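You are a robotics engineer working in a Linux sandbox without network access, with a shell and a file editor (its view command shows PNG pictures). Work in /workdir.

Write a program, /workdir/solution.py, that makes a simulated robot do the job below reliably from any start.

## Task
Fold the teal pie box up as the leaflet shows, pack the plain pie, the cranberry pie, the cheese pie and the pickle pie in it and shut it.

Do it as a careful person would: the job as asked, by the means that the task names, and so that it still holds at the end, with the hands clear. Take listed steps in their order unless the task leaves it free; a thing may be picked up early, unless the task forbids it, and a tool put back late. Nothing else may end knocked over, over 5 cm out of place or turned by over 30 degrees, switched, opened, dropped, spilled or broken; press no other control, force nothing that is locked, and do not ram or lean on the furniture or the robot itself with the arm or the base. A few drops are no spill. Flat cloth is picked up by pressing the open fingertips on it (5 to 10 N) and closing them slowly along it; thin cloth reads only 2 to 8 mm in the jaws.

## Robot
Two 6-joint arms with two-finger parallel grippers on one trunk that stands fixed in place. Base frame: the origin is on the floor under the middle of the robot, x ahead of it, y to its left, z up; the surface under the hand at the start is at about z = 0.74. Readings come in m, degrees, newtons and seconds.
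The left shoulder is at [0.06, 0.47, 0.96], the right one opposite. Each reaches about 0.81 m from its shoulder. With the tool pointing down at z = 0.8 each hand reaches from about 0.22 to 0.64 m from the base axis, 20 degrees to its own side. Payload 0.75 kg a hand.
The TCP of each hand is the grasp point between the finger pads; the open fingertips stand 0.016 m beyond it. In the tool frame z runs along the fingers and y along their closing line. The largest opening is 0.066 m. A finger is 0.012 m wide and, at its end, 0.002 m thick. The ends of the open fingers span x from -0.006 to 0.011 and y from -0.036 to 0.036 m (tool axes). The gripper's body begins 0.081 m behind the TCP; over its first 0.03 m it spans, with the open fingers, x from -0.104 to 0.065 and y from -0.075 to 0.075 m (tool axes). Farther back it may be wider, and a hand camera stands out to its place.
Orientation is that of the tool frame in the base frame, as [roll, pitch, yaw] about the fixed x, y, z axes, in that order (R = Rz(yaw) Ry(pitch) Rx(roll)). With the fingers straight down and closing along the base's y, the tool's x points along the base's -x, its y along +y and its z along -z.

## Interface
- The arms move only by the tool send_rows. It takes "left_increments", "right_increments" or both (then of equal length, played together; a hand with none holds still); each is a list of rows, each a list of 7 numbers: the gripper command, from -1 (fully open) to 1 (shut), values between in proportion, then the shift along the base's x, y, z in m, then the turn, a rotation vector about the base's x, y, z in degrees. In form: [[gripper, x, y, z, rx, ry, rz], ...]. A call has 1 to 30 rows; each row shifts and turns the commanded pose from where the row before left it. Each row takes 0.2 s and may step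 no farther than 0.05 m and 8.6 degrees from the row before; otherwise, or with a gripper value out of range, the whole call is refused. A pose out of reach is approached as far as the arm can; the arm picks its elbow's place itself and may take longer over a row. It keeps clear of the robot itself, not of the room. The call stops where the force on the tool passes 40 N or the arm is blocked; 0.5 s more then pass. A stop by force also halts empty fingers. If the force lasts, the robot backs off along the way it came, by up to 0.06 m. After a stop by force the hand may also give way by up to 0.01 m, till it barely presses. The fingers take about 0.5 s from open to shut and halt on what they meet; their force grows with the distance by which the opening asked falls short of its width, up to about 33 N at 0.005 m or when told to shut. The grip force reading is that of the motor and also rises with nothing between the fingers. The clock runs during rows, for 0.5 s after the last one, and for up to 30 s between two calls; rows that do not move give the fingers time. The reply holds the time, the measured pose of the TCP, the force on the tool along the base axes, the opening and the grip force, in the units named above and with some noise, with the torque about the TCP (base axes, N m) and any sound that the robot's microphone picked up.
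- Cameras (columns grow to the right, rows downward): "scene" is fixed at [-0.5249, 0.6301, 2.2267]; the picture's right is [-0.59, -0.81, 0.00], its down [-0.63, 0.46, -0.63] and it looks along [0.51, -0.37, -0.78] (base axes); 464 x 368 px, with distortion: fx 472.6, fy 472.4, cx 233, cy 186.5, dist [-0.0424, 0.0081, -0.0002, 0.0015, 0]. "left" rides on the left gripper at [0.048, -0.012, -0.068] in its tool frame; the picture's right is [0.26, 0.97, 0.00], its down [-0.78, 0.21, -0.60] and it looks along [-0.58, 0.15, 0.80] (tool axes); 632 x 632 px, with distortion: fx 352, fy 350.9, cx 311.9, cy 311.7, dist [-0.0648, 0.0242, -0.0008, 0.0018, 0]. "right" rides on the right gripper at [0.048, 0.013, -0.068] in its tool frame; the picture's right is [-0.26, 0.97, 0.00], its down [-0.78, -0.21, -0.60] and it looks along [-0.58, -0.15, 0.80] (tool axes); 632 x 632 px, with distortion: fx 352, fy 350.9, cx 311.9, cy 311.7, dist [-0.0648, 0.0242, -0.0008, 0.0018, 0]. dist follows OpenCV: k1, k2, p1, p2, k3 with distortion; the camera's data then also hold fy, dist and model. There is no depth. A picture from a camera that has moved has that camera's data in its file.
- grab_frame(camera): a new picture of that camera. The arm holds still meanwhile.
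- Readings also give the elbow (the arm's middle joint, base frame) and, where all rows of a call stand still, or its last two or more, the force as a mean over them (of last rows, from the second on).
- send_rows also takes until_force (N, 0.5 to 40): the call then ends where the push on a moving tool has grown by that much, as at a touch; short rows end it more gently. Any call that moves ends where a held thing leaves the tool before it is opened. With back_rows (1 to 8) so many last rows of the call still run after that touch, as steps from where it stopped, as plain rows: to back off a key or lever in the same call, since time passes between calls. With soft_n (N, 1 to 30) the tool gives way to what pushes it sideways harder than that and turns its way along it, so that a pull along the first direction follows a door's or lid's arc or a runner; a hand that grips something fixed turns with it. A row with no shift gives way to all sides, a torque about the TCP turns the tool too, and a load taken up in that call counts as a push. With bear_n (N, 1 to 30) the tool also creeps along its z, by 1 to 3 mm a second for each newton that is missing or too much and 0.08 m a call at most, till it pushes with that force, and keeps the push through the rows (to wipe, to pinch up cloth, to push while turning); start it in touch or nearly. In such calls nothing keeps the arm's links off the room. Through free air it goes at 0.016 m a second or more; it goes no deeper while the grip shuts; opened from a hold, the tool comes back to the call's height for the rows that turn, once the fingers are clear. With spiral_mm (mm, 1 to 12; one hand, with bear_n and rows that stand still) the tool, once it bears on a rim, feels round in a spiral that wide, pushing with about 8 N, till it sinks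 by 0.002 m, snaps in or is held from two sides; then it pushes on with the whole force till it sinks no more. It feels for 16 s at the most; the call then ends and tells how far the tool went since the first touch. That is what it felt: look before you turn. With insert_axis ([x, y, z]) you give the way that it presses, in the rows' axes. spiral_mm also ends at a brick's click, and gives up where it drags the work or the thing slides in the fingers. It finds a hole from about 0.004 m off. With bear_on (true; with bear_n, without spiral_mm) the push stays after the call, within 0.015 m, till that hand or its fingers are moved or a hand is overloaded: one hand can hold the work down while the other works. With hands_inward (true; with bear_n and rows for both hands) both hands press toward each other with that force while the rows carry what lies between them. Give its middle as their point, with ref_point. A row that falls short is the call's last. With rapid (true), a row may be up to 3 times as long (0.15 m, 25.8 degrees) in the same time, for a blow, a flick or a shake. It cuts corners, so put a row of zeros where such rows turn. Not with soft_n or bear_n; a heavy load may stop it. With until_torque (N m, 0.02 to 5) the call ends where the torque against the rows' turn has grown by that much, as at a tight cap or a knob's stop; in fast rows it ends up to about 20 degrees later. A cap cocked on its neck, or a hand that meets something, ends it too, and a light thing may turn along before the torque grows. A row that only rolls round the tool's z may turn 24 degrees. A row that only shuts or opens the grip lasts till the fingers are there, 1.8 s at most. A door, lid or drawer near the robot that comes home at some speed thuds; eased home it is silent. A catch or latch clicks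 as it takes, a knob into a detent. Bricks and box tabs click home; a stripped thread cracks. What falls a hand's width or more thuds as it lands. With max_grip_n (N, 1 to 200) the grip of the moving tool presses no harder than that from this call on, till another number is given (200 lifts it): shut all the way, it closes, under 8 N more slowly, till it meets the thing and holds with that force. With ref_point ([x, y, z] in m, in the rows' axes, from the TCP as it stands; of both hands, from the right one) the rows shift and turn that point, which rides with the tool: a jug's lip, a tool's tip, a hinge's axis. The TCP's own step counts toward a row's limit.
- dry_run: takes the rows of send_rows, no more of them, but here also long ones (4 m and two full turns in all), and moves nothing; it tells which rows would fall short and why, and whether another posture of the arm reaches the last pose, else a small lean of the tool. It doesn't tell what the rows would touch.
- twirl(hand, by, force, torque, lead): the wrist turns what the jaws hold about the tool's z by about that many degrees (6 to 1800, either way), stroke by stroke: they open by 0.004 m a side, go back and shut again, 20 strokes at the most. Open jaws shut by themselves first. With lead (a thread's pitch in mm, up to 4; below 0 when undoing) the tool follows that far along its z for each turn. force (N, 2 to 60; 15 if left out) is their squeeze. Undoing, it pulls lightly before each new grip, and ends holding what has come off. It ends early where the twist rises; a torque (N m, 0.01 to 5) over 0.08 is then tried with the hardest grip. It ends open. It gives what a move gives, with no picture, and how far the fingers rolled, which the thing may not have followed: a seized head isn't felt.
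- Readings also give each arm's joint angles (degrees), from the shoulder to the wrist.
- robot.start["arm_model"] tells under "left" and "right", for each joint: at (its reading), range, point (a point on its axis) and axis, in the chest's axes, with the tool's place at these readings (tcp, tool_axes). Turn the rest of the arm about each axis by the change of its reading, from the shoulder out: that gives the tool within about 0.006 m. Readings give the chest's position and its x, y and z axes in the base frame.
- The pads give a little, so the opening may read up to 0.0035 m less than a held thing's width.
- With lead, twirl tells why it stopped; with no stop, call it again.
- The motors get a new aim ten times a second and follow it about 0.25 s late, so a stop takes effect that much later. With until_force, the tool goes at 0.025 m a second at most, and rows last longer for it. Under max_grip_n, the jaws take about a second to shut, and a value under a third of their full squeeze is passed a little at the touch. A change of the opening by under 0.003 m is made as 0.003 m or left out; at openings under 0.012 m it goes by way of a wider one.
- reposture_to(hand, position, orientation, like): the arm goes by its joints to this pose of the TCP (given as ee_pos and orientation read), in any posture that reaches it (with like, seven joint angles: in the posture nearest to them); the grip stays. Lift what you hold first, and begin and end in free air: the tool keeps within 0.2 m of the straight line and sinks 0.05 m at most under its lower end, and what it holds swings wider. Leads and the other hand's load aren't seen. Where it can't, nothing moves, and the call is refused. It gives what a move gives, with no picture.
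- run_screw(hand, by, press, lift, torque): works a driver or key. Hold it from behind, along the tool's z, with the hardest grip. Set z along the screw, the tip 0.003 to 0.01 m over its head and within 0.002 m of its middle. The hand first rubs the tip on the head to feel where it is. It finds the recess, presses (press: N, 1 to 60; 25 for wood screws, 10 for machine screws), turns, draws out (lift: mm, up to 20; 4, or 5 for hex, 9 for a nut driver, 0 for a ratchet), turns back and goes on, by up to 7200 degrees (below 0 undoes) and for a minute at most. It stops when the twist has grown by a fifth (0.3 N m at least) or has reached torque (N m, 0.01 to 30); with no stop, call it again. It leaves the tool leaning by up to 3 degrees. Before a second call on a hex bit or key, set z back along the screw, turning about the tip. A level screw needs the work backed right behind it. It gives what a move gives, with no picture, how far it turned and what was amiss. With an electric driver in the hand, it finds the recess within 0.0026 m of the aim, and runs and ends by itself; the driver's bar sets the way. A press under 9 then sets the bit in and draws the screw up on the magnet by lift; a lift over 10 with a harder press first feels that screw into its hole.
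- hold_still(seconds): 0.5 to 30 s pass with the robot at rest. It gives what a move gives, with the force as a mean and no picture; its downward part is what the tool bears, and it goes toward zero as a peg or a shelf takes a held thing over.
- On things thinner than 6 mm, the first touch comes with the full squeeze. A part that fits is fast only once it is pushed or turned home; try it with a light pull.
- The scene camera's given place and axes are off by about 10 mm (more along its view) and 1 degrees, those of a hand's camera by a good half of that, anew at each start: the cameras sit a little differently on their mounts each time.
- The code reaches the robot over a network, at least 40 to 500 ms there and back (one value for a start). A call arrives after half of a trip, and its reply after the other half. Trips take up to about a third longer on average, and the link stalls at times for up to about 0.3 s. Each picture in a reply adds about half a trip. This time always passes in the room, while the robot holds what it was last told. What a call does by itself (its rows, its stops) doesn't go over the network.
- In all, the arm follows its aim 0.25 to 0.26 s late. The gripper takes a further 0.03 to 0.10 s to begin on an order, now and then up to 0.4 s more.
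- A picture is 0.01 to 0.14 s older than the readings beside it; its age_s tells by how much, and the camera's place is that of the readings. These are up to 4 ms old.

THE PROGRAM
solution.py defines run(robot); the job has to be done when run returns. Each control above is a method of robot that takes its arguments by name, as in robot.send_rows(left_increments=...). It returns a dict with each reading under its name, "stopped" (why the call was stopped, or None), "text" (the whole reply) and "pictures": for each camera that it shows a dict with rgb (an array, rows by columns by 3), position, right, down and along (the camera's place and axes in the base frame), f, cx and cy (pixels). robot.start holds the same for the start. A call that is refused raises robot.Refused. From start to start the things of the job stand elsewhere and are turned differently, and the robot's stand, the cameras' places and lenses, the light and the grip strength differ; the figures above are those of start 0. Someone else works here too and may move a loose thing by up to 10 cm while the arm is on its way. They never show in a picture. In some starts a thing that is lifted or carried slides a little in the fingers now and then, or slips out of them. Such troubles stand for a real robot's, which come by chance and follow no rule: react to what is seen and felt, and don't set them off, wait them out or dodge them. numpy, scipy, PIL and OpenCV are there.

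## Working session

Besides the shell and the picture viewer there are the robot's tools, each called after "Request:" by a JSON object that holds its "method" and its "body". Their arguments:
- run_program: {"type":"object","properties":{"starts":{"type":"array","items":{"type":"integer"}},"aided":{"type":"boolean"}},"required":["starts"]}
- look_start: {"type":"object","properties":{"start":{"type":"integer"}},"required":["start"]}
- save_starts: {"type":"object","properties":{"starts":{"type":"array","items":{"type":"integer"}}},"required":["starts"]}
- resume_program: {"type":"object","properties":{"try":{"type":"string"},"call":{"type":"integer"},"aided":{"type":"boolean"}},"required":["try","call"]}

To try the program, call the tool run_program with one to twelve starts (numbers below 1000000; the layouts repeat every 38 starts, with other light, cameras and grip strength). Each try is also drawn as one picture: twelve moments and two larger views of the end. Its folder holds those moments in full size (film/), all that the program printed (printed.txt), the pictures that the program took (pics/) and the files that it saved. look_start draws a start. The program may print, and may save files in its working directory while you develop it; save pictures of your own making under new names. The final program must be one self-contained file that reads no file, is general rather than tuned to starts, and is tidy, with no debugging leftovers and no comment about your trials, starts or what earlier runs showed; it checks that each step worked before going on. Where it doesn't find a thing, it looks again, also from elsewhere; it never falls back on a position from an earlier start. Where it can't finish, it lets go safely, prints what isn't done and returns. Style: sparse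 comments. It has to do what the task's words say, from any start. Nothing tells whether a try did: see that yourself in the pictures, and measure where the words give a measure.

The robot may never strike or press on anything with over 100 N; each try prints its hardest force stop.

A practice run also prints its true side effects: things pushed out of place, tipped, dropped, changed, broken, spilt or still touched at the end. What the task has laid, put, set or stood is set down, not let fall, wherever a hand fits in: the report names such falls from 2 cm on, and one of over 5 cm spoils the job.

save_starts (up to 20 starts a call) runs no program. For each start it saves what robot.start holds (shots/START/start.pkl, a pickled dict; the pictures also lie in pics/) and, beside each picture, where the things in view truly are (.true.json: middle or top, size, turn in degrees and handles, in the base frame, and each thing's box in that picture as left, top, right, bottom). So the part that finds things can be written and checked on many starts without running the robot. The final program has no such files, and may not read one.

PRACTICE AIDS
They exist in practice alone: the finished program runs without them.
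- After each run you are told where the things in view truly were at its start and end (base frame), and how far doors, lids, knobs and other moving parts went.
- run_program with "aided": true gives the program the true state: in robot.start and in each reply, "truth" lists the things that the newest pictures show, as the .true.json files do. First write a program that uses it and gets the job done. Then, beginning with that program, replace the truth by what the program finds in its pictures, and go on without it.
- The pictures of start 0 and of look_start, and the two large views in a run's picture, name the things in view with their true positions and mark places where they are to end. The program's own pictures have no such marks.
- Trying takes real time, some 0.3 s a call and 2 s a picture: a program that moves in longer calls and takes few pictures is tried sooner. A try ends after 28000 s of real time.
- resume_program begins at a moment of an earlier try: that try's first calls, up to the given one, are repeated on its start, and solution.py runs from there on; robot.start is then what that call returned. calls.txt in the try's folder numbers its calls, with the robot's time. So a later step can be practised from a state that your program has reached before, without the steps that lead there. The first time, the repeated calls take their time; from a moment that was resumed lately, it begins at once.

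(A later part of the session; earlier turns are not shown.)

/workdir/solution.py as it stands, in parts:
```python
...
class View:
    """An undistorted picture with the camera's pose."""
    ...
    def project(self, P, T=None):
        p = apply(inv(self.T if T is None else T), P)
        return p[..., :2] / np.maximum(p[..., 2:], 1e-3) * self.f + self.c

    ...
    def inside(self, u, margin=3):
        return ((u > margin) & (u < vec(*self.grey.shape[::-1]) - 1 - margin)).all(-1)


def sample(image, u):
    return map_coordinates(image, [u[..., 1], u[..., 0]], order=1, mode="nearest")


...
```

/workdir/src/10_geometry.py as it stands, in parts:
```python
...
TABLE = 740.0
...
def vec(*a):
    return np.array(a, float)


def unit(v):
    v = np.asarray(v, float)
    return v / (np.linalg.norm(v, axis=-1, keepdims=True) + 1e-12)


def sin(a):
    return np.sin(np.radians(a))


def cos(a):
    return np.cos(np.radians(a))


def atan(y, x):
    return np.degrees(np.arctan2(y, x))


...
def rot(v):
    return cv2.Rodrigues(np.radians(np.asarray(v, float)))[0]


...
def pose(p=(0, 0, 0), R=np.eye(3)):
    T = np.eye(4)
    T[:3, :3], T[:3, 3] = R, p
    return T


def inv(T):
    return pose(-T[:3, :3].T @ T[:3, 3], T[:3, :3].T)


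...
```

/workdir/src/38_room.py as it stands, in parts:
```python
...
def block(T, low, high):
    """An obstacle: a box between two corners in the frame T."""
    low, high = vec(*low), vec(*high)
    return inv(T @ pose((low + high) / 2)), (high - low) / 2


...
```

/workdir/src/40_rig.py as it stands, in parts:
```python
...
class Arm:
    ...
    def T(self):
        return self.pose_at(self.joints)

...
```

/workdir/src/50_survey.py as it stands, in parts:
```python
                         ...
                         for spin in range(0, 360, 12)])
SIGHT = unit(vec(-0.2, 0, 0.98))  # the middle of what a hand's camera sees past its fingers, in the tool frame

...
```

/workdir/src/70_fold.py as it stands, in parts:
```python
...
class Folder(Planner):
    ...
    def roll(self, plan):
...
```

View /workdir/view/m.png

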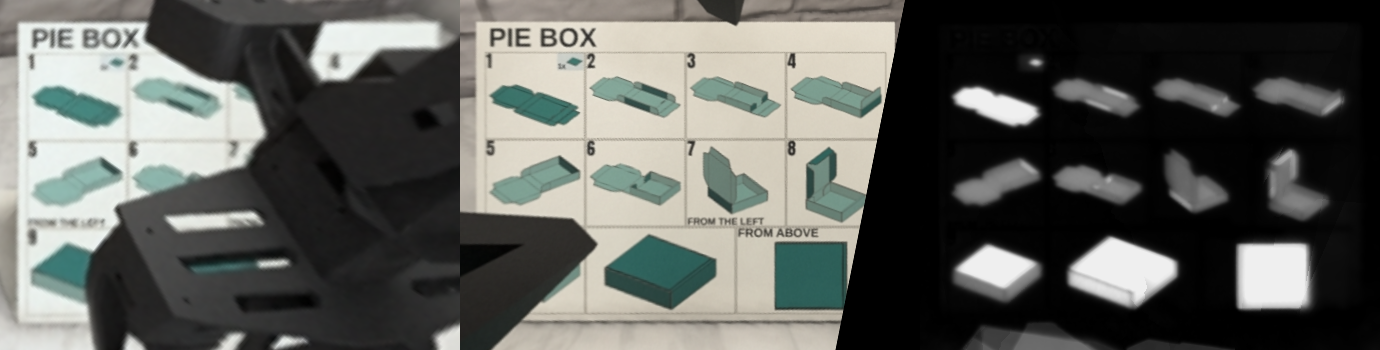

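```bash
cd /workdir && cat > src/36_things.py <<'EOF'
# ---------------------------------------------------------------- finding the leaflet and the pies

LEAFLET_LEAN = 29.5
# The teal drawings on the leaflet: across, up, half width, half height.
DRAWINGS = np.array([(154, 224, 43, 18), (54, 234, 40, 16), (-46, 234, 40, 16), (-149, 234, 43, 16), (153, 148, 41, 19), (54, 147, 42, 16),
                     (-43, 143, 25, 26), (-141, 142, 25, 30), (154, 58, 42, 27), (28, 58, 53, 34), (-123, 54, 40, 38)], float)
PIE_RADIUS, PIE_HEIGHT, PIE_TOP = 25.5, 32.0, TABLE + 35
PIES = ("plain", "cranberry", "cheese", "pickle")
TOPPINGS = np.array([(0.62, -0.55, 0.0), (1.15, 0.0, -0.8), (0.15, -0.7, 0.15), (0.6, -0.3, -1.2)])  # log r/g, log b/g, log brightness


def ring(count):
    angles = np.arange(count) * 360 / count
    return np.stack([cos(angles), sin(angles), 0 * angles], 1)


def shown(view, P):
    """Pixels of points, and whether the picture shows them."""
    u = view.project(P)
    seen = view.inside(u) & ((P - view.T[:3, 3]) @ view.T[:3, 2] > 30)
    return u, seen & (pick(view.hidden, u) == 0)


def pick(image, u):
    return image[np.clip(u[..., 1] + 0.5, 0, image.shape[0] - 1).astype(int), np.clip(u[..., 0] + 0.5, 0, image.shape[1] - 1).astype(int)]


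def lattice(*axes):
    return np.stack(np.meshgrid(*axes, indexing="ij"), -1).reshape(-1, len(axes))


def spread(places, points):
    """The points of a thing on the table for each of its places (x, y, yaw)."""
    c, s = cos(places[:, 2:]), sin(places[:, 2:])
    x, y, z = points.T
    return np.stack([places[:, :1] + c * x - s * y, places[:, 1:2] + s * x + c * y, TABLE + z + 0 * c], -1)


def find_leaflet(views):
    """The pose of the middle of the leaflet's foot; None if it is not made out."""
    flat = np.array([np.c_[np.zeros(8), d[:2] + k * ring(8)[:, :2] * d[2:]] for d in DRAWINGS for k in (0.55, 1.3)])
    points = flat.reshape(-1, 3) @ rot(Y * LEAFLET_LEAN).T

    def scores(places):
        total = 0
        for view in views:
            u, seen = shown(view, spread(places, points))
            ink = (pick(view.teal, u) / 0.18).clip(0, 1)
            ink, paper = (np.where(seen, a, 0).reshape(len(places), -1, 2, 8).mean(-1) for a in (ink, (1 - ink) * (pick(view.grey, u) > 70)))
            total = total + (ink[..., 0] * paper[..., 1]).sum(1)
        return total

    places = lattice(np.arange(430, 850, 14.0), np.arange(-200, 480, 14.0), np.arange(-28, 29, 7.0))
    best = places[np.concatenate([scores(part) for part in np.array_split(places, 12)]).argmax()]
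    for step in (4, 1.5):
        places = best + lattice(*[np.arange(-3, 4)] * 3) * [step, step, step / 3]
        best, score = places[scores(places).argmax()], scores(places).max()
    return pose((*best[:2], TABLE), rot(Z * best[2])) if score > 3.5 else None


def leaflet_blocks(T):
    return [block(T @ pose(R=rot(Y * LEAFLET_LEAN)), (-3, -214, 0), (60, 214, 312)), block(T, (60, -214, 0), (200, 214, 100))]


def warmth(view):
    return (view.colour[..., 0] - view.colour[..., 2]) / (view.grey + 15)


def pie_outline(view, p):
    """Points on the edge of a pie as the camera sees it, with their pixels and outward normals."""
    P = np.vstack([p + ring(40) * (PIE_RADIUS - 1.2), p + ring(40) * (PIE_RADIUS - 3) - Z * (PIE_HEIGHT - 3)])
    u = view.project(P)
    order = cv2.convexHull(u.astype(np.float32), returnPoints=False).ravel()
    P, u = P[order], u[order]
    n = unit(np.roll(u, -1, 0) - np.roll(u, 1, 0))[:, ::-1] * [1, -1]
    return P, u, n * np.sign(((u - u.mean(0)) * n).sum(1))[:, None]


def fit_pie(view, p):
    """The middle of a pie's top from its outline, and the share of the outline that was found."""
    warm = cv2.GaussianBlur(warmth(view), (0, 0), 1).clip(0, 0.5)
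    for reach in (9, 5, 3):
        P, u, n = pie_outline(view, p)
        J = np.stack([((view.project(P + e) - u) * n).sum(1) for e in (X, Y)], 1)
        scale = np.linalg.norm(J, axis=1).mean()
        k = np.linspace(-reach, reach, 31) * scale
        S = u[:, None] + n[:, None] * k[:, None]
        drop = sample(warm, S - n[:, None] * 2) - sample(warm, S + n[:, None] * 2)
        drop *= view.inside(S, 6) & (pick(view.hidden, S) == 0)
        offset, found, step = k[drop.argmax(1)], drop.max(1) > 0.12, np.zeros(2)
        for _ in range(4):
            w = found / (1 + ((offset - J @ step) / (0.4 * reach * scale)) ** 2)
            step = np.linalg.solve(J.T @ (J * w[:, None]) + 0.1 * np.eye(2), J.T @ (w * offset))
        p = p + [*step, 0]
    return p, (found & (np.abs(offset - J @ step) < 2.2 * scale)).mean()


def topping(view, p):
    """How unlike each of the four kinds a pie's top is."""
    top, rim = (sample3(view.colour, view.project(p - Z * 2 + np.vstack([ring(24) * r for r in radii]))) for radii in ((4, 8, 12), (21.5,)))
    r, g, b = top.mean(0) + 3
    return np.linalg.norm(vec(np.log(r / g), np.log(b / g), np.log(top.mean() / np.median(rim.mean(1)))) - TOPPINGS, axis=1)


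def sample3(image, u):
    return np.stack([sample(image[..., i], u) for i in range(3)], -1)


def find_pies(view, around, reach=230.0, level=PIE_TOP):
    """The pies that a picture shows near a point, each as the middle of its top and its unlikeness to each kind."""
    axis = np.arange(-reach, reach + 1, 3.0)
    grid = lattice(around[0] + axis, around[1] + axis, [level]).reshape(len(axis), -1, 3)
    u, seen = shown(view, grid)
    warm = np.where(seen, (pick(warmth(view), u) > 0.3) - 0.5, 0).astype(np.float32)
    r = np.hypot(*np.meshgrid(*[np.arange(-14, 15) * 3.0] * 2))
    rim, outside = (r > 10) & (r < 24), (r > 29) & (r < 40)
    score = cv2.filter2D(warm, -1, (rim / rim.sum() - 0.6 * outside / outside.sum()).astype(np.float32))
    pies = []
    while score.max() > 0.42 and len(pies) < 6:
        guess = grid[np.unravel_index(score.argmax(), score.shape)]
        score[np.linalg.norm(grid - guess, axis=-1) < 42] = 0
        p, share = fit_pie(view, guess)
        if share > 0.4:
            pies.append((p, topping(view, p)))
    return pies
EOF
sed -i 's/SIGHT = unit(vec(-0.2, 0, 0.98))/SIGHT = unit(vec(-0.3, 0, 0.95))/' src/50_survey.py
cat > /tmp/t2.py <<'EOF'
exec(open('/workdir/dev/lib.py').read())
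import time
D=pickle.load(open('/tmp/D.pkl','rb'))
def V(d): v=View.__new__(View); v.__dict__=d; return v
for s,d in D.items():
    for ks in (['scene'],['left'],['scene','left']):
        t=time.time(); T=find_leaflet([V(d[k]) for k in ks]); 
        E=None if T is None else T if d['L'] is None else inv(d['L'])@T
        print(s,ks,None if E is None else (E[:2,3],round(atan(E[1,0],E[0,0]),1)),round(time.time()-t,1),end=' | ')
    print()
    P={k:np.array(d['truth'][k+' pie']['centre'])*1000+d['off'] for k in PIES}
    for k in ('tray','close','edge','scene'):
        v=V(d[k]); out=[]
        for p,un in find_pies(v,np.mean(list(P.values()),0)):
            name=min(P,key=lambda n:np.linalg.norm((P[n]-p)[:2]))
            top,rim=(sample3(v.colour,v.project(p-Z*2+np.vstack([ring(24)*r for r in radii]))) for radii in ((4,8,12),(21.5,))); r,g,b=top.mean(0)+3
            out.append(f"{name[:3]}{'' if PIES[un.argmin()]==name else '!'}{(p-P[name])[:2].round(1)}"+(f"{np.log([r/g,b/g,top.mean()/np.median(rim.mean(1))]).round(1)}" if k=='tray' else ''))
        print('   ',k,*sorted(out))
EOF
python3 /tmp/t2.py
```

```text
7 ['scene'] (array([-96.58,  -1.18]), np.float64(2.2)) 0.3 | 7 ['left'] (array([-102.63,   -4.  ]), np.float64(1.0)) 0.3 | 7 ['scene', 'left'] (array([-97.77,  -0.41]), np.float64(1.8)) 0.6 | 
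    tray che[2.5 2.3][ 0.1 -0.4  0.2] cra[3.5 1.3][ 0.8  0.  -0.5] pic[3.7 1.5][ 0.3 -0.2 -0.7] pla![2.6 1.4][ 0.3 -0.3  0.2]
    close che[3.  1.8] pic[3.6 1.5] pla![3.3 1.6]
    edge che[ 2.7 -0.3] cra[ 3.3 -0. ] pic[ 3.6 -0.8] pla![ 3.3 -0.1]
    scene pic![-0.1  1.3]
8 ['scene'] (array([-98.29,  -3.97]), np.float64(-0.5)) 0.3 | 8 ['left'] (array([-98.05,   3.18]), np.float64(0.8)) 0.3 | 8 ['scene', 'left'] (array([-99.02,  -0.7 ]), np.float64(0.5)) 0.6 | 
    tray che[-2.7  3.5][ 0.2 -0.5  0.2] cra[-2.   1.4][ 1.  -0.1 -0.5] pic[-1.3  2.5][ 0.4 -0.4 -0.7] pla![-3.1  2.6][ 0.3 -0.4  0.3]
    close che[-2.2  2.7] pic[-1.6  2.1] pla![-2.2  2.8]
    edge che[0.9 0.1] pla[-0.9 -5. ]
    scene che[0.2 0.3] pic![0.7 0.3]
22 ['scene'] (array([-101.16,   -4.17]), np.float64(-0.8)) 0.3 | 22 ['left'] (array([-101.26,   -1.63]), np.float64(-0.2)) 0.3 | 22 ['scene', 'left'] (array([-100.01,   -3.34]), np.float64(-0.2)) 0.7 | 
    tray che[ 1.9 -2.6][ 0.1 -0.4  0.2] cra[ 3.4 -1.8][ 1.   0.  -0.5] pic[ 1.2 -2.8][ 0.3 -0.2 -0.6] pla![ 3.3 -3.1][ 0.3 -0.6  0.1]
    close che[ 2.3 -2.9] cra[ 3.2 -2.1] pic[ 1.4 -2.3] pla![ 3.1 -2.8]
    edge pic![3.1 0.1]
    scene che[-5.5  7.7] cra[ 4.  -2.6] pic![ 2.8 -1.5] pla![-0.7  4.3]
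24 ['scene'] (array([-101.74,    3.23]), np.float64(-0.8)) 0.3 | 24 ['left'] (array([-100.26,    3.46]), np.float64(-0.7)) 0.4 | 24 ['scene', 'left'] (array([-100.49,    4.95]), np.float64(-0.7)) 0.7 | 
    tray che[1.6 2.1][ 0.1 -0.5  0.3] cra[1.1 2.5][ 0.8  0.  -0.5] pic[1.  1.5][ 0.3 -0.2 -0.7] pla![0.9 2.2][ 0.3 -0.4  0.2]
    close che[1.5 1.7] pic[0.9 1.5] pla![1.4 2.6]
    edge che[2.6 0.3] pic[2.4 0.6]
    scene che[-0.8  1.1] pla![ 1.4 -2. ]
27 ['scene'] None 0.3 | 27 ['left'] (array([-102.41,    1.98]), np.float64(0.2)) 0.3 | 27 ['scene', 'left'] (array([-102.41,    1.98]), np.float64(0.3)) 0.7 | 
    tray che[ 0.5 -0.3][ 0.1 -0.5  0.3] cra[-1.1 -1. ][ 0.8 -0.  -0.4] pic[ 0.5 -2.5][ 0.3 -0.2 -0.6] pla![-0.6  0.2][ 0.3 -0.5  0.2]
    close che[ 1.3 -0.2] pic[ 1.  -1.1] pla![0.3 0.7]
    edge che[2.1 3.1] cra[2.1 2.7] pic![1.6 2.9] pla![1.5 3.9]
    scene
31 ['scene'] (array([735. ,  37.5]), np.float64(-3.7)) 0.3 | 31 ['left'] (array([738.,  33.]), np.float64(-1.5)) 0.3 | 31 ['scene', 'left'] (array([734. ,  36.5]), np.float64(-3.0)) 0.5 | 
    tray che[-0.6 -0.2][ 0.1 -0.4  0.3] cra[-0.5 -0.5][ 0.8  0.1 -0.5] pic[-0.1 -0.2][ 0.3 -0.2 -0.6] pla![-0.9 -0.5][ 0.3 -0.4  0.2]
    close che[-2.4  0.7] cra[-0.2  1.4] pic[0.4 1.1] pla![-0.7  1.3]
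    edge
    scene
```

```bash
cd /workdir && wc -l src/*.py && cat src/10_geometry.py src/20_carton.py
```

```text
  149 src/10_geometry.py
  116 src/20_carton.py
  148 src/30_vision.py
  106 src/35_find.py
  125 src/36_things.py
   96 src/38_room.py
  241 src/40_rig.py
  164 src/50_survey.py
  229 src/60_stroke.py
  304 src/70_fold.py
  104 src/75_lid.py
   68 src/80_close.py
 1850 total
"""Folds the teal pie box, packs the four pies and shuts the lid.

Lengths are in mm and angles in degrees unless a name says otherwise. Poses are 4x4 matrices.
The box frame has its origin on the table under the middle of the floor panel and y towards the lid.
"""
import re
from collections import namedtuple

import cv2
import numpy as np
from scipy.ndimage import map_coordinates
from scipy.spatial.transform import Rotation

TABLE = 740.0
HANDS = ("left", "right")
X, Y, Z = np.eye(3)


class Trouble(Exception):
    """A step did not work and could not be mended."""


class Stopped(Trouble):
    """The robot cut a move short."""


def vec(*a):
    return np.array(a, float)


def unit(v):
    v = np.asarray(v, float)
    return v / (np.linalg.norm(v, axis=-1, keepdims=True) + 1e-12)


def sin(a):
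    return np.sin(np.radians(a))


def cos(a):
    return np.cos(np.radians(a))


def atan(y, x):
    return np.degrees(np.arctan2(y, x))


def wrap(a):
    return (a + 180.0) % 360.0 - 180.0


def rot(v):
    return cv2.Rodrigues(np.radians(np.asarray(v, float)))[0]


def rotvec(R):
    return Rotation.from_matrix(R[:3, :3]).as_rotvec(degrees=True)


def pose(p=(0, 0, 0), R=np.eye(3)):
    T = np.eye(4)
    T[:3, :3], T[:3, 3] = R, p
    return T


def inv(T):
    return pose(-T[:3, :3].T @ T[:3, 3], T[:3, :3].T)


def apply(T, p):
    return np.asarray(p, float) @ T[:3, :3].T + T[:3, 3]


def about(point, v):
    R = rot(v)
    return pose(point - R @ point, R)


def nudge(d):
    return pose(d[:3], rot(d[3:]))


def blend(A, B, t):
    return pose(A[:3, 3] * (1 - t) + B[:3, 3] * t, rot(rotvec(B[:3, :3] @ A[:3, :3].T) * t) @ A[:3, :3])


def aim(along, x_hint):
    """The tool orientation whose fingers point along a direction, with its x as near as can be to x_hint."""
    z = unit(along)
    y = unit(np.cross(z, x_hint))
    return np.stack([np.cross(y, z), y, z], 1)


def slant(heading, tilt):
    return vec(sin(tilt) * cos(heading), sin(tilt) * sin(heading), -cos(tilt))


# ---------------------------------------------------------------- arm kinematics

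SHOULDER = {"left": vec(60, 470, 960), "right": vec(60, -470, 960)}
JOINT_SIGN = {"left": vec(-1, 1, 1, -1, 1, -1), "right": np.ones(6)}
JOINT_LOW, JOINT_HIGH = vec(-175, -104, 2, -175, -105, -175), vec(175, 70, 178, 175, 126, 175)
JOINT_AXES = (Z, Y, Y, Z, Y, Z)
LINKS = (vec(0, 0, 0), vec(0, 0, 0), vec(59.55, 0, 300), vec(0, 0, 200), vec(0, 0, 100), vec(0, 0, 104.7))
FLANGE_TO_TCP = 95.0
UPPER_ARM, FOREARM, WRIST_TO_TCP = float(np.hypot(59.55, 300)), 300.0, 199.7


def chain(hand, q):
    """The frames of the six joints and of the TCP."""
    T, frames = pose(SHOULDER[hand]), []
    for link, axis, angle in zip(LINKS, JOINT_AXES, q):
        T = T @ pose(link, rot(axis * angle))
        frames.append(T)
    return frames + [T @ pose(Z * FLANGE_TO_TCP)]


def forward(hand, q):
    return chain(hand, q)[-1]


def jacobian(hand, q):
    """TCP shift (mm) and turn (rad) for each joint's turn (rad)."""
    frames = chain(hand, q)
    axes = np.array([T[:3, :3] @ a for T, a in zip(frames, JOINT_AXES)])
    arms = frames[-1][:3, 3] - np.array([T[:3, 3] for T in frames[:6]])
    return np.vstack([np.cross(axes, arms).T, axes.T])


def inverse(hand, T, near=None):
    """Joint angles for a TCP pose, limits not applied; with near, the wrist posture closest to it."""
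    w = T[:3, 3] - WRIST_TO_TCP * T[:3, 2] - SHOULDER[hand]
    d = min(np.linalg.norm(w), UPPER_ARM + FOREARM - 1e-6)
    bend = np.degrees(np.arccos(np.clip((d * d - UPPER_ARM ** 2 - FOREARM ** 2) / (2 * UPPER_ARM * FOREARM), -1, 1)))
    offset = atan(59.55, 300)
    q1 = atan(w[1], w[0])
    q2 = atan(np.hypot(w[0], w[1]), w[2]) - atan(FOREARM * sin(bend), UPPER_ARM + FOREARM * cos(bend)) - offset
    q3 = bend + offset
    W = (rot(Z * q1) @ rot(Y * (q2 + q3))).T @ T[:3, :3]
    q = vec(q1, q2, q3, atan(W[1, 2], W[0, 2]), atan(np.hypot(W[0, 2], W[1, 2]), W[2, 2]), atan(W[2, 1], -W[2, 0]))
    if near is None:
        return q
    options = [near + wrap(o - near) for o in (q, q * [1, 1, 1, 1, -1, 1] + [0, 0, 0, 180, 0, 180])]
    return min(options, key=lambda o: np.abs(o - near).sum())


def joint_margin(q):
    """Degrees left before a joint limit or the stretched elbow."""
    return min((q - JOINT_LOW).min(), (JOINT_HIGH - q).min(), q[2] - 24.0)
# ---------------------------------------------------------------- the carton

CARD = 2.7


def _mirrored(half):
    return half + [(-x, y) for x, y in reversed(half)]


# name: parent, a point on the crease, the axis that folds it up, outline in the flat blank
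PANELS = {
    "floor": (None, (0, 0), Z, _mirrored([(86.5, -91.5), (86.5, 91.5)])),
    "front": ("floor", (0, -91.6), -X, _mirrored([(88.3, -136.7), (88.3, -100), (86.5, -91.5)])),
    "ridge": ("front", (0, -136.7), -X, _mirrored([(84.1, -143.5), (84.4, -136.7)])),
    "inner": ("ridge", (0, -143.5), -X, _mirrored([(81.6, -185.3), (84.1, -143.5)])),
    "back": ("floor", (0, 91.5), X, _mirrored([(86.5, 91.5), (86.5, 136.4)])),
    "lid": ("back", (0, 136.4), X, _mirrored([(82.1, 136.4), (82.1, 309.6)])),
    "flap": ("lid", (0, 309.6), X, _mirrored([(77, 309.6), (65, 346.2)])),
}
SIGN = {1: "+", -1: "-"}
for _s, _n in SIGN.items():
    for _name, _parent, _pivot, _axis, _outline in (
        ("side", "floor", (86.5, 0), -_s * Y, [(86.5, -88.3), (131.85, -88.3), (131.85, 88.3), (86.5, 88.3)]),
        ("fear", "side" + _n, (110, -88.3), -X, [(90.5, -145.6), (120, -145.6), (130.1, -126), (130.1, -88.3), (90.5, -88.3)]),
        ("bear", "side" + _n, (110, 88.3), X, [(90.2, 88.3), (129.8, 88.3), (129.8, 121.5), (120, 141.8), (90.2, 141.8)]),
        ("wing", "lid", (82.1, 223), -_s * Y,
         [(82.1, 143.5), (89, 145.3), (96, 149.6), (105, 159), (118.7, 183), (118.7, 290), (82.1, 303)]),
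        ("tab", "inner", (48, -185.3), Z, [(31.5, -188.3), (64, -188.3), (65.5, -185.3), (30, -185.3)]),
    ):
        PANELS[_name + _n] = (_parent, (_s * _pivot[0], _pivot[1]), _axis, [(_s * x, y) for x, y in _outline][::_s])
NAMES = list(PANELS)
CREASES = [n for n in NAMES if n != "floor" and not n.startswith("tab")]
OUTLINES = [np.array(PANELS[n][3], float) for n in NAMES]


def _moves(crease, name):
    return name is not None and (name == crease or _moves(crease, PANELS[name][0]))


MOVED_BY = np.array([[_moves(c, n) for c in CREASES] for n in NAMES])


def _edge_samples(step=3.5):
    points, normals, owner = [], [], []
    for i, outline in enumerate(OUTLINES):
        for a, b in zip(outline, np.roll(outline, -1, 0)):
            length = np.linalg.norm(b - a)
            for t in np.linspace(2, length - 2, max(int(length / step), 1)) if length > 6 else ():
                points.append([*(a + (b - a) * t / length), 0])
                normals.append(vec(b[1] - a[1], a[0] - b[0], 0) / length)
                owner.append(i)
    return np.array(points), np.array(normals), np.array(owner)


EDGE_POINTS, EDGE_NORMALS, EDGE_OWNER = _edge_samples()
EDGE_LINES = [np.c_[n := unit((np.roll(o, -1, 0) - o)[:, ::-1] * [1, -1]), -(n * o).sum(1)] for o in OUTLINES]
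EDGE_CUT = ~np.any([((EDGE_POINTS + EDGE_NORMALS)[:, :2] @ k[:, :2].T + k[:, 2] < 0).all(1) for k in EDGE_LINES], 0)


class Carton:
    """Where the box lies and how far each crease is folded."""

    def __init__(self, x, y, yaw, angles=None):
        self.T = pose((x, y, TABLE), rot(Z * yaw))
        self.angles = dict.fromkeys(CREASES, 0.0) | (angles or {})
        self.shape = None

    def bent(self, angles=None):
        twin = Carton(0, 0, 0, self.angles | (angles or {}))
        twin.T = self.T.copy()
        return twin

    def moved(self, T):
        twin = self.bent()
        twin.T = T
        return twin

    @property
    def yaw(self):
        return atan(self.T[1, 0], self.T[0, 0])

    def at(self, *p):
        return apply(self.T, vec(*p))

    def way(self, *v):
        return self.T[:3, :3] @ vec(*v)

    def frames(self):
        """For each panel, the map from the flat blank's mid-plane to the room."""
        if self.shape is None:
            self.shape = {}
            for name, (parent, pivot, axis, _) in PANELS.items():
                self.shape[name] = pose(Z * CARD / 2) if parent is None else \
                    self.shape[parent] @ about(vec(*pivot, 0), axis * self.angles.get(name, 0.0))
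        return {name: self.T @ T for name, T in self.shape.items()}

    def lying(self):
        """The panels that lie on the table."""
        return [name for (name, T), outline in zip(self.frames().items(), OUTLINES)
                if (outline @ T[2, :2] + T[2, 3]).max() < TABLE + 9]

    def point(self, name, x, y, z=0.0):
        return apply(self.frames()[name], vec(x, y, z))


def first_hit(frames, origin, rays, grow=0.0):
    """How far along each ray the nearest panel lies (inf for none), and which one it is."""
    best, which = np.full(len(rays), np.inf), np.full(len(rays), -1)
    for i, (T, lines) in enumerate(zip(frames, EDGE_LINES)):
        o, d = (origin - T[:3, 3]) @ T[:3, :3], rays @ T[:3, :3]
        for face in (CARD / 2, -CARD / 2):
            t = (face - o[2]) / np.where(np.abs(d[:, 2]) < 1e-9, 1e-9, d[:, 2])
            inside = ((o[:2] + d[:, :2] * t[:, None]) @ lines[:, :2].T + lines[:, 2] < grow).all(1)
            hit = inside & (t > 0) & (t < best)
            best[hit], which[hit] = t[hit], i
    return best, which
```

```bash
cd /workdir && cat src/30_vision.py src/35_find.py
```

```text
# ---------------------------------------------------------------- pictures

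class View:
    """An undistorted picture with the camera's pose."""

    def __init__(self, picture):
        rgb = np.ascontiguousarray(picture["rgb"][..., :3])
        self.f, self.c = vec(picture["f"], picture.get("fy", picture["f"])), vec(picture["cx"], picture["cy"])
        K = np.array([[self.f[0], 0, self.c[0]], [0, self.f[1], self.c[1]], [0, 0, 1]])
        self.rgb = cv2.undistort(rgb, K, np.asarray(picture.get("dist", np.zeros(5)), float))
        axes = np.stack([picture["right"], picture["down"], picture["along"]], 1)
        self.T = pose(np.asarray(picture["position"]) * 1000, Rotation.from_matrix(axes).as_matrix())
        smooth = cv2.GaussianBlur(self.rgb.astype(np.float32), (0, 0), 0.7)
        grey = smooth.mean(-1)
        plain = (grey > np.percentile(grey, 70)) & (np.ptp(smooth, axis=-1) < 0.25 * grey) & (grey < 250)
        if plain.sum() > 3000:
            white = np.median(smooth[plain], 0)
            smooth *= white.mean() / white
        self.colour = smooth
        self.grey = smooth.mean(-1)
        self.chroma = (smooth[..., 1] + smooth[..., 2]) / 2 - smooth[..., 0]
        self.teal = self.chroma / (self.grey + 12)
        self.hidden = np.zeros(self.grey.shape, np.uint8)

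    def hide(self, points, margin):
        """Marks what a convex thing covers."""
        points = points[(points - self.T[:3, 3]) @ self.T[:3, 2] > 8]
        if len(points) > 2:
            hull = cv2.convexHull(np.clip(self.project(points), -9000, 9000).astype(np.int32))
            cv2.fillPoly(self.hidden, [hull], 1)
            cv2.polylines(self.hidden, [hull], True, 1, 2 * margin)

    def project(self, P, T=None):
        p = apply(inv(self.T if T is None else T), P)
        return p[..., :2] / np.maximum(p[..., 2:], 1e-3) * self.f + self.c

    def rays(self, u, T=None):
        u = np.asarray(u, float)
        d = np.concatenate([(u - self.c) / self.f, np.ones_like(u[..., :1])], -1)
        return unit(d @ (self.T if T is None else T)[:3, :3].T)

    def on_plane(self, u, z):
        d = self.rays(u)
        return self.T[:3, 3] + d * ((z - self.T[2, 3]) / d[..., 2:])

    def inside(self, u, margin=3):
        return ((u > margin) & (u < vec(*self.grey.shape[::-1]) - 1 - margin)).all(-1)


def sample(image, u):
    return map_coordinates(image, [u[..., 1], u[..., 0]], order=1, mode="nearest")


def visible_edges(view, T, frames):
    """The points at which a camera at T sees teal end: place, pixel, outward normal, panel and whether the teal stops there."""
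    F = frames[EDGE_OWNER]
    P = np.einsum("nij,nj->ni", F[:, :3, :3], EDGE_POINTS) + F[:, :3, 3]
    out, up = np.einsum("nij,nj->ni", F[:, :3, :3], EDGE_NORMALS), F[:, :3, 2]
    u = view.project(P, T)
    keep = view.inside(u, 8) & ((P - T[:3, 3]) @ T[:3, 2] > 25)
    keep[keep] = sample(view.hidden, u[keep]) == 0
    P, out, up, owner, cut = (np.concatenate([a[keep], a[keep]]) for a in (P, out, up, EDGE_OWNER, EDGE_CUT))
    up[:len(up) // 2] *= -1
    P = P + up * CARD / 2
    u, sight = view.project(P, T), unit(T[:3, 3] - P)
    n = unit(view.project(P + np.cross(up, out), T) - u)[:, ::-1] * [1, -1]
    width = ((view.project(P - up * CARD, T) - u) * n).sum(1)
    front = (sight * up).sum(1) > 0.05
    rim = cut & ((sight * out).sum(1) > 0) & (np.abs(width) > np.where(front, 1.8, 3.0))
    n *= np.sign(np.where(rim, width, ((view.project(P + out, T) - u) * n).sum(1)))[:, None]
    P, u, n, owner, rim = (a[front | rim] for a in (P, u, n, owner, rim))
    depth = np.linalg.norm(P - T[:3, 3], axis=1)
    near, far, own, within = (first_hit(frames, T[:3, 3], view.rays(u + n * k, T))[0] for k in (2.5, 7, -1, -3.5))
    clear = (near > depth + 8) & (np.isinf(near) == np.isinf(far)) & (far > depth + 8)
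    keep = (own > depth - 5) & np.isfinite(own + within) & (clear | rim & (near > depth - 3))
    return P[keep], u[keep], n[keep], owner[keep], (np.isinf(near) | rim)[keep]


def find_edges(view, u, n, free, reach):
    """How many pixels along its normal each edge really lies, and how far that is to be trusted."""
    k = np.arange(-reach - 3, reach + 3.01, 0.5)
    S = u[:, None] + n[:, None] * k[None, :, None]
    chroma, teal, grey = sample(view.chroma, S), sample(view.teal, S), sample(view.grey, S)
    seen = view.inside(S, 4) & (sample(view.hidden, S) == 0)
    card_within = teal[:, 1:-11] > 0.25
    drop = (chroma[:, 4:-8] - chroma[:, 8:-4]) / (chroma[:, 1:-11].clip(0) + 12)
    outer = drop.clip(0, 0.7) * (card_within & (np.minimum(teal[:, 9:-3], teal[:, 12:]) < 0.55 * teal[:, 1:-11]))
    step = np.abs(grey[:, 7:-5] - grey[:, 5:-7]) / (grey[:, 6:-6] + 20)
    inner = 4 * step * (card_within & (teal[:, 11:-1] > 0.25))
    profile = np.where(free[:, None], chroma[:, 4:-8] - chroma[:, 8:-4], step)
    peak = (profile >= np.roll(profile, 1, 1)) & (profile >= np.roll(profile, -1, 1))
    score = np.where(free[:, None], outer, inner) * peak * seen[:, :-12] * seen[:, 12:] / (1 + (k[6:-6] / (reach + 2)) ** 2)
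    i, j = np.arange(len(u)), score.argmax(1)
    found = (score[i, j] > 0.12) & (j > 0) & (j < score.shape[1] - 1)
    j = np.clip(j, 1, score.shape[1] - 2)
    a, b, c = (profile[i, j + d] for d in (-1, 0, 1))
    offset = k[6:-6][j] + 0.5 * np.clip(0.5 * (a - c) / np.minimum(a - 2 * b + c, -1e-6), -1, 1)
    return offset, found * np.where(free, 1.0, 0.2)


def fit_carton(views, carton, camera_sd=(3.0, 1.0), place_sd=(5.0, 3.0), angle_sd=None, reaches=(24, 16, 10, 6, 4, 3, 3)):
    """Fits the carton, and each camera's pose, to the edges in the pictures. Returns the carton, the poses and details."""
    angle_sd = angle_sd or {}
    sd = np.r_[place_sd[0], place_sd[0], place_sd[1], [angle_sd.get(c, 0.05) for c in CREASES],
               np.tile(np.repeat(camera_sd, 3), len(views))]
    m = 3 + len(CREASES)
    x = np.zeros(len(sd))

    def state():
        c = carton.bent({name: carton.angles[name] + d for name, d in zip(CREASES, x[3:m])})
        c.T = pose(c.T[:3, 3] + [x[0], x[1], 0], rot(Z * x[2]) @ c.T[:3, :3])
        return c, [pose(v.T[:3, 3] + d[:3], rot(d[3:]) @ v.T[:3, :3]) for v, d in zip(views, x[m:].reshape(-1, 6))]

    for reach in reaches:
        now, cameras = state()
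        by_name = now.frames()
        frames = np.array(list(by_name.values()))
        axes = np.array([by_name[c][:3, :3] @ PANELS[c][2] for c in CREASES])
        pivots = np.array([apply(by_name[c], vec(*PANELS[c][1], 0)) for c in CREASES])
        rows = []
        for i, (view, T) in enumerate(zip(views, cameras)):
            P, u, n, owner, free = visible_edges(view, T, frames)
            offset, weight = find_edges(view, u, n, free, reach)
            p = apply(inv(T), P)
            g = n * view.f / p[:, 2:]
            g = np.c_[g, -(g * p[:, :2]).sum(1) / p[:, 2]] @ T[:3, :3].T
            J = np.zeros((len(P), len(x)))
            J[:, :2], J[:, 2] = g[:, :2], np.radians(np.cross(P - now.T[:3, 3], g)[:, 2])
            J[:, 3:m] = np.radians((np.cross(axes, P[:, None] - pivots) * g[:, None]).sum(-1)) * MOVED_BY[owner]
            J[:, m + 6 * i:m + 6 * i + 6] = -np.c_[g, np.radians(np.cross(P - T[:3, 3], g))]
            rows.append((J, offset, weight, owner, np.full(len(P), i)))
        J, offset, weight, owner, source = (np.concatenate(a) for a in zip(*rows))
        dx, scale = np.zeros(len(x)), 0.25 * reach + 0.3
        for width in (3 * scale, 1.5 * scale, scale, scale):
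            w = weight / (1 + ((offset - J @ dx) / width) ** 2) ** 2 / (2.5 * scale) ** 2
            H = J.T @ (J * w[:, None]) + np.diag(sd ** -2.0)
            dx = np.linalg.solve(H, J.T @ (w * offset) - x / sd ** 2)
        x += dx
    good = (weight > 0) & (np.abs(offset - J @ dx) < 1.5)
    cov = np.linalg.inv(H)
    now, cameras = state()
    return now, cameras, {
        "hits": int(good.sum()), "found": int((weight > 0).sum()), "sought": len(weight), "cov": cov,
        "score": float((weight * good).sum()),
        "view_hits": np.bincount(source[good], minlength=len(views)),
        "panel_hits": dict(zip(NAMES, np.bincount(owner[good], minlength=len(NAMES)))),
        "angle_sd": dict(zip(CREASES, np.sqrt(np.diag(cov))[3:m])),
    }
# ---------------------------------------------------------------- finding the fingers and the blank

TIP_X, TIP_Z, TIP_WIDTH, TIP_THICK, MAX_OPEN = 3.1, 16.0, 9.6, 2.6, 66.0
NOMINAL_MOUNT = {"left": pose((47.3, -12.7, -67.6), rot((-31.15, -23.98, 72.44))),
                 "right": pose((47.3, 12.6, -67.2), rot((-25.66, -33.37, 100.8)))}
MOUNT_SD = vec(4.0, 4.0, 5.5, 0.4, 0.4, 0.4)


def _finger_lines():
    a, b = TIP_X - TIP_WIDTH / 2, TIP_X + TIP_WIDTH / 2
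    lines = ((vec(b, 35.35, TIP_Z), vec(0.206, 0.425, -1), np.arange(2, 36, 2.0)),
             (vec(a, 32.73, TIP_Z), vec(-0.362, 0.101, -1), np.arange(2, 50, 2.0)),
             (vec(a, 32.73, TIP_Z), X, np.arange(1.5, 8.6, 0.5)))
    both = [((p + d * k) * [1, s, 1], d * [1, s, 1]) for s in (-1, 1) for p, d, ks in lines for k in ks]
    return np.array([p for p, _ in both]), np.array([d for _, d in both])


FINGER_POINTS, FINGER_WAYS = _finger_lines()


def mounted(hand, d):
    return pose(NOMINAL_MOUNT[hand][:3, 3] + d[:3], rot(d[3:]) @ NOMINAL_MOUNT[hand][:3, :3])


def fit_mount(hand, views):
    """The camera's offset on its hand from the outline of the open fingers, with its information matrix."""
    P = FINGER_POINTS
    core = np.c_[P[:, 0] * 0 + TIP_X, np.sign(P[:, 1]) * (34 + (18 - P[:, 2]) * 0.25), P[:, 2] - 2]
    darkest = np.max([v.grey for v in views], 0)
    view = views[0]

    def outline(d):
        T = mounted(hand, d)
        u = view.project(P, T)
        n = unit(view.project(P + 0.1 * FINGER_WAYS, T) - u)[:, ::-1] * [1, -1]
        return u, n * np.sign(((u - view.project(core, T)) * n).sum(1))[:, None]

    shade, n = np.log(cv2.GaussianBlur(darkest, (0, 0), 2.5) + 10), outline(np.zeros(6))[1]
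    steps = np.arange(-16, 16.1, 1.0)
    shifts = np.stack(np.meshgrid(steps, steps, steps[::2]), -1).reshape(-1, 3)
    u = view.project(P[::3] - shifts[:, None], NOMINAL_MOUNT[hand])
    contrast = np.minimum(sample(shade, u + 3 * n[::3]) - sample(shade, u - 3 * n[::3]), 0.8).mean(1)
    d = np.r_[shifts[contrast.argmax()], 0, 0, 0]
    for reach in (8, 5, 3, 3):
        u, n = outline(d)
        k = np.arange(-reach - 4, reach + 4.01, 0.5)
        g = sample(darkest, u[:, None] + n[:, None] * k[None, :, None])
        rise = (g[:, 9:-7] - g[:, 7:-9]) * (g[:, :-16] < 0.6 * g[:, 16:])
        peak = rise * (rise > 0.6 * rise.max(1, keepdims=True))
        offset = (peak * k[8:-8]).sum(1) / (peak.sum(1) + 1e-6)
        found = (rise.max(1) > 8) & view.inside(u, 10)
        J = np.stack([((outline(d + 0.01 * e)[0] - u) * n).sum(1) / 0.01 for e in np.eye(6)], 1)
        step, scale = np.zeros(6), 0.15 * reach
        for _ in range(4):
            w = found / (1 + ((offset - J @ step) / scale) ** 2) / (3 * scale) ** 2
            H = J.T @ (J * w[:, None]) + np.diag(MOUNT_SD ** -2.0)
            step = np.linalg.solve(H, J.T @ (w * offset) - d / MOUNT_SD ** 2)
        d = d + step
    if (found & (np.abs(offset - J @ step) < 0.7)).mean() < 0.6:
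        return np.zeros(6), np.diag(MOUNT_SD ** -2.0)
    return d, np.linalg.inv(np.linalg.inv(H) + np.diag(vec(0.2, 0.2, 0.4, 0.05, 0.05, 0.05) ** 2))


CELL = 5.0
GRID = np.stack(np.meshgrid(np.arange(-50, 850, CELL), np.arange(-500, 750, CELL), [TABLE + CARD], indexing="ij"), -1)[:, :, 0]


def table_map(view):
    """The table seen from above: 1 where it is teal, -1 where it is bare, 0 where the picture does not tell."""
    u = view.project(GRID)
    seen = view.inside(u) & ((GRID - view.T[:3, 3]) @ view.T[:3, 2] > 30)
    teal, grey = sample(view.teal, u), sample(view.grey, u)
    bright = grey > 0.45 * np.percentile(view.grey, 90)
    return (seen * (((teal > 0.28) & (grey > 35)) * 1.0 - ((teal < 0.15) & bright))).astype(np.float32)


def blank_guesses(evidence, yaws, count):
    """The best places of the flat blank in a table map, as (score, x, y, yaw)."""
    half, found = 76, []
    for yaw in yaws:
        shape = np.zeros((2 * half + 1,) * 2, np.uint8)
        for outline in OUTLINES:
            corners = (outline - [0, 80]) @ rot(Z * yaw)[:2, :2].T / CELL + half
            cv2.fillPoly(shape, [np.round(corners[:, ::-1] * 8).astype(np.int32)], 1, shift=3)
        kernel = 2.0 * shape - cv2.dilate(shape, np.ones((9, 9), np.uint8))
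        score = cv2.filter2D(evidence, -1, kernel.astype(np.float32), borderType=cv2.BORDER_CONSTANT)
        i = np.unravel_index(score.argmax(), score.shape)
        found.append((score[i], *(GRID[i] - rot(Z * yaw) @ vec(0, 80, 0))[:2], yaw))
    best = []
    for guess in sorted(found, reverse=True):
        if all(abs(wrap(guess[3] - other[3])) > 20 for other in best):
            best.append(guess)
    return best[:count]


WIDE_SEARCH = (44, 34, 24, 16, 10, 6, 4, 3, 3)


def sight_blank(view, yaws, count=1):
    """The camera's pose relative to the flat blank, with the details of the fit; None if the blank is not made out."""
    fits = []
    for _, x, y, yaw in blank_guesses(table_map(view), yaws, count):
        carton, (T,), info = fit_carton([view], Carton(x, y, yaw), (15.0, 4.0), (0.01, 0.01), reaches=WIDE_SEARCH)
        fits.append((info["hits"], inv(carton.T) @ T, carton, info))
    hits, relative, carton, info = max(fits, key=lambda f: f[0])
    return (relative, carton, info) if hits > 70 and hits > 0.8 * info["found"] else None
```

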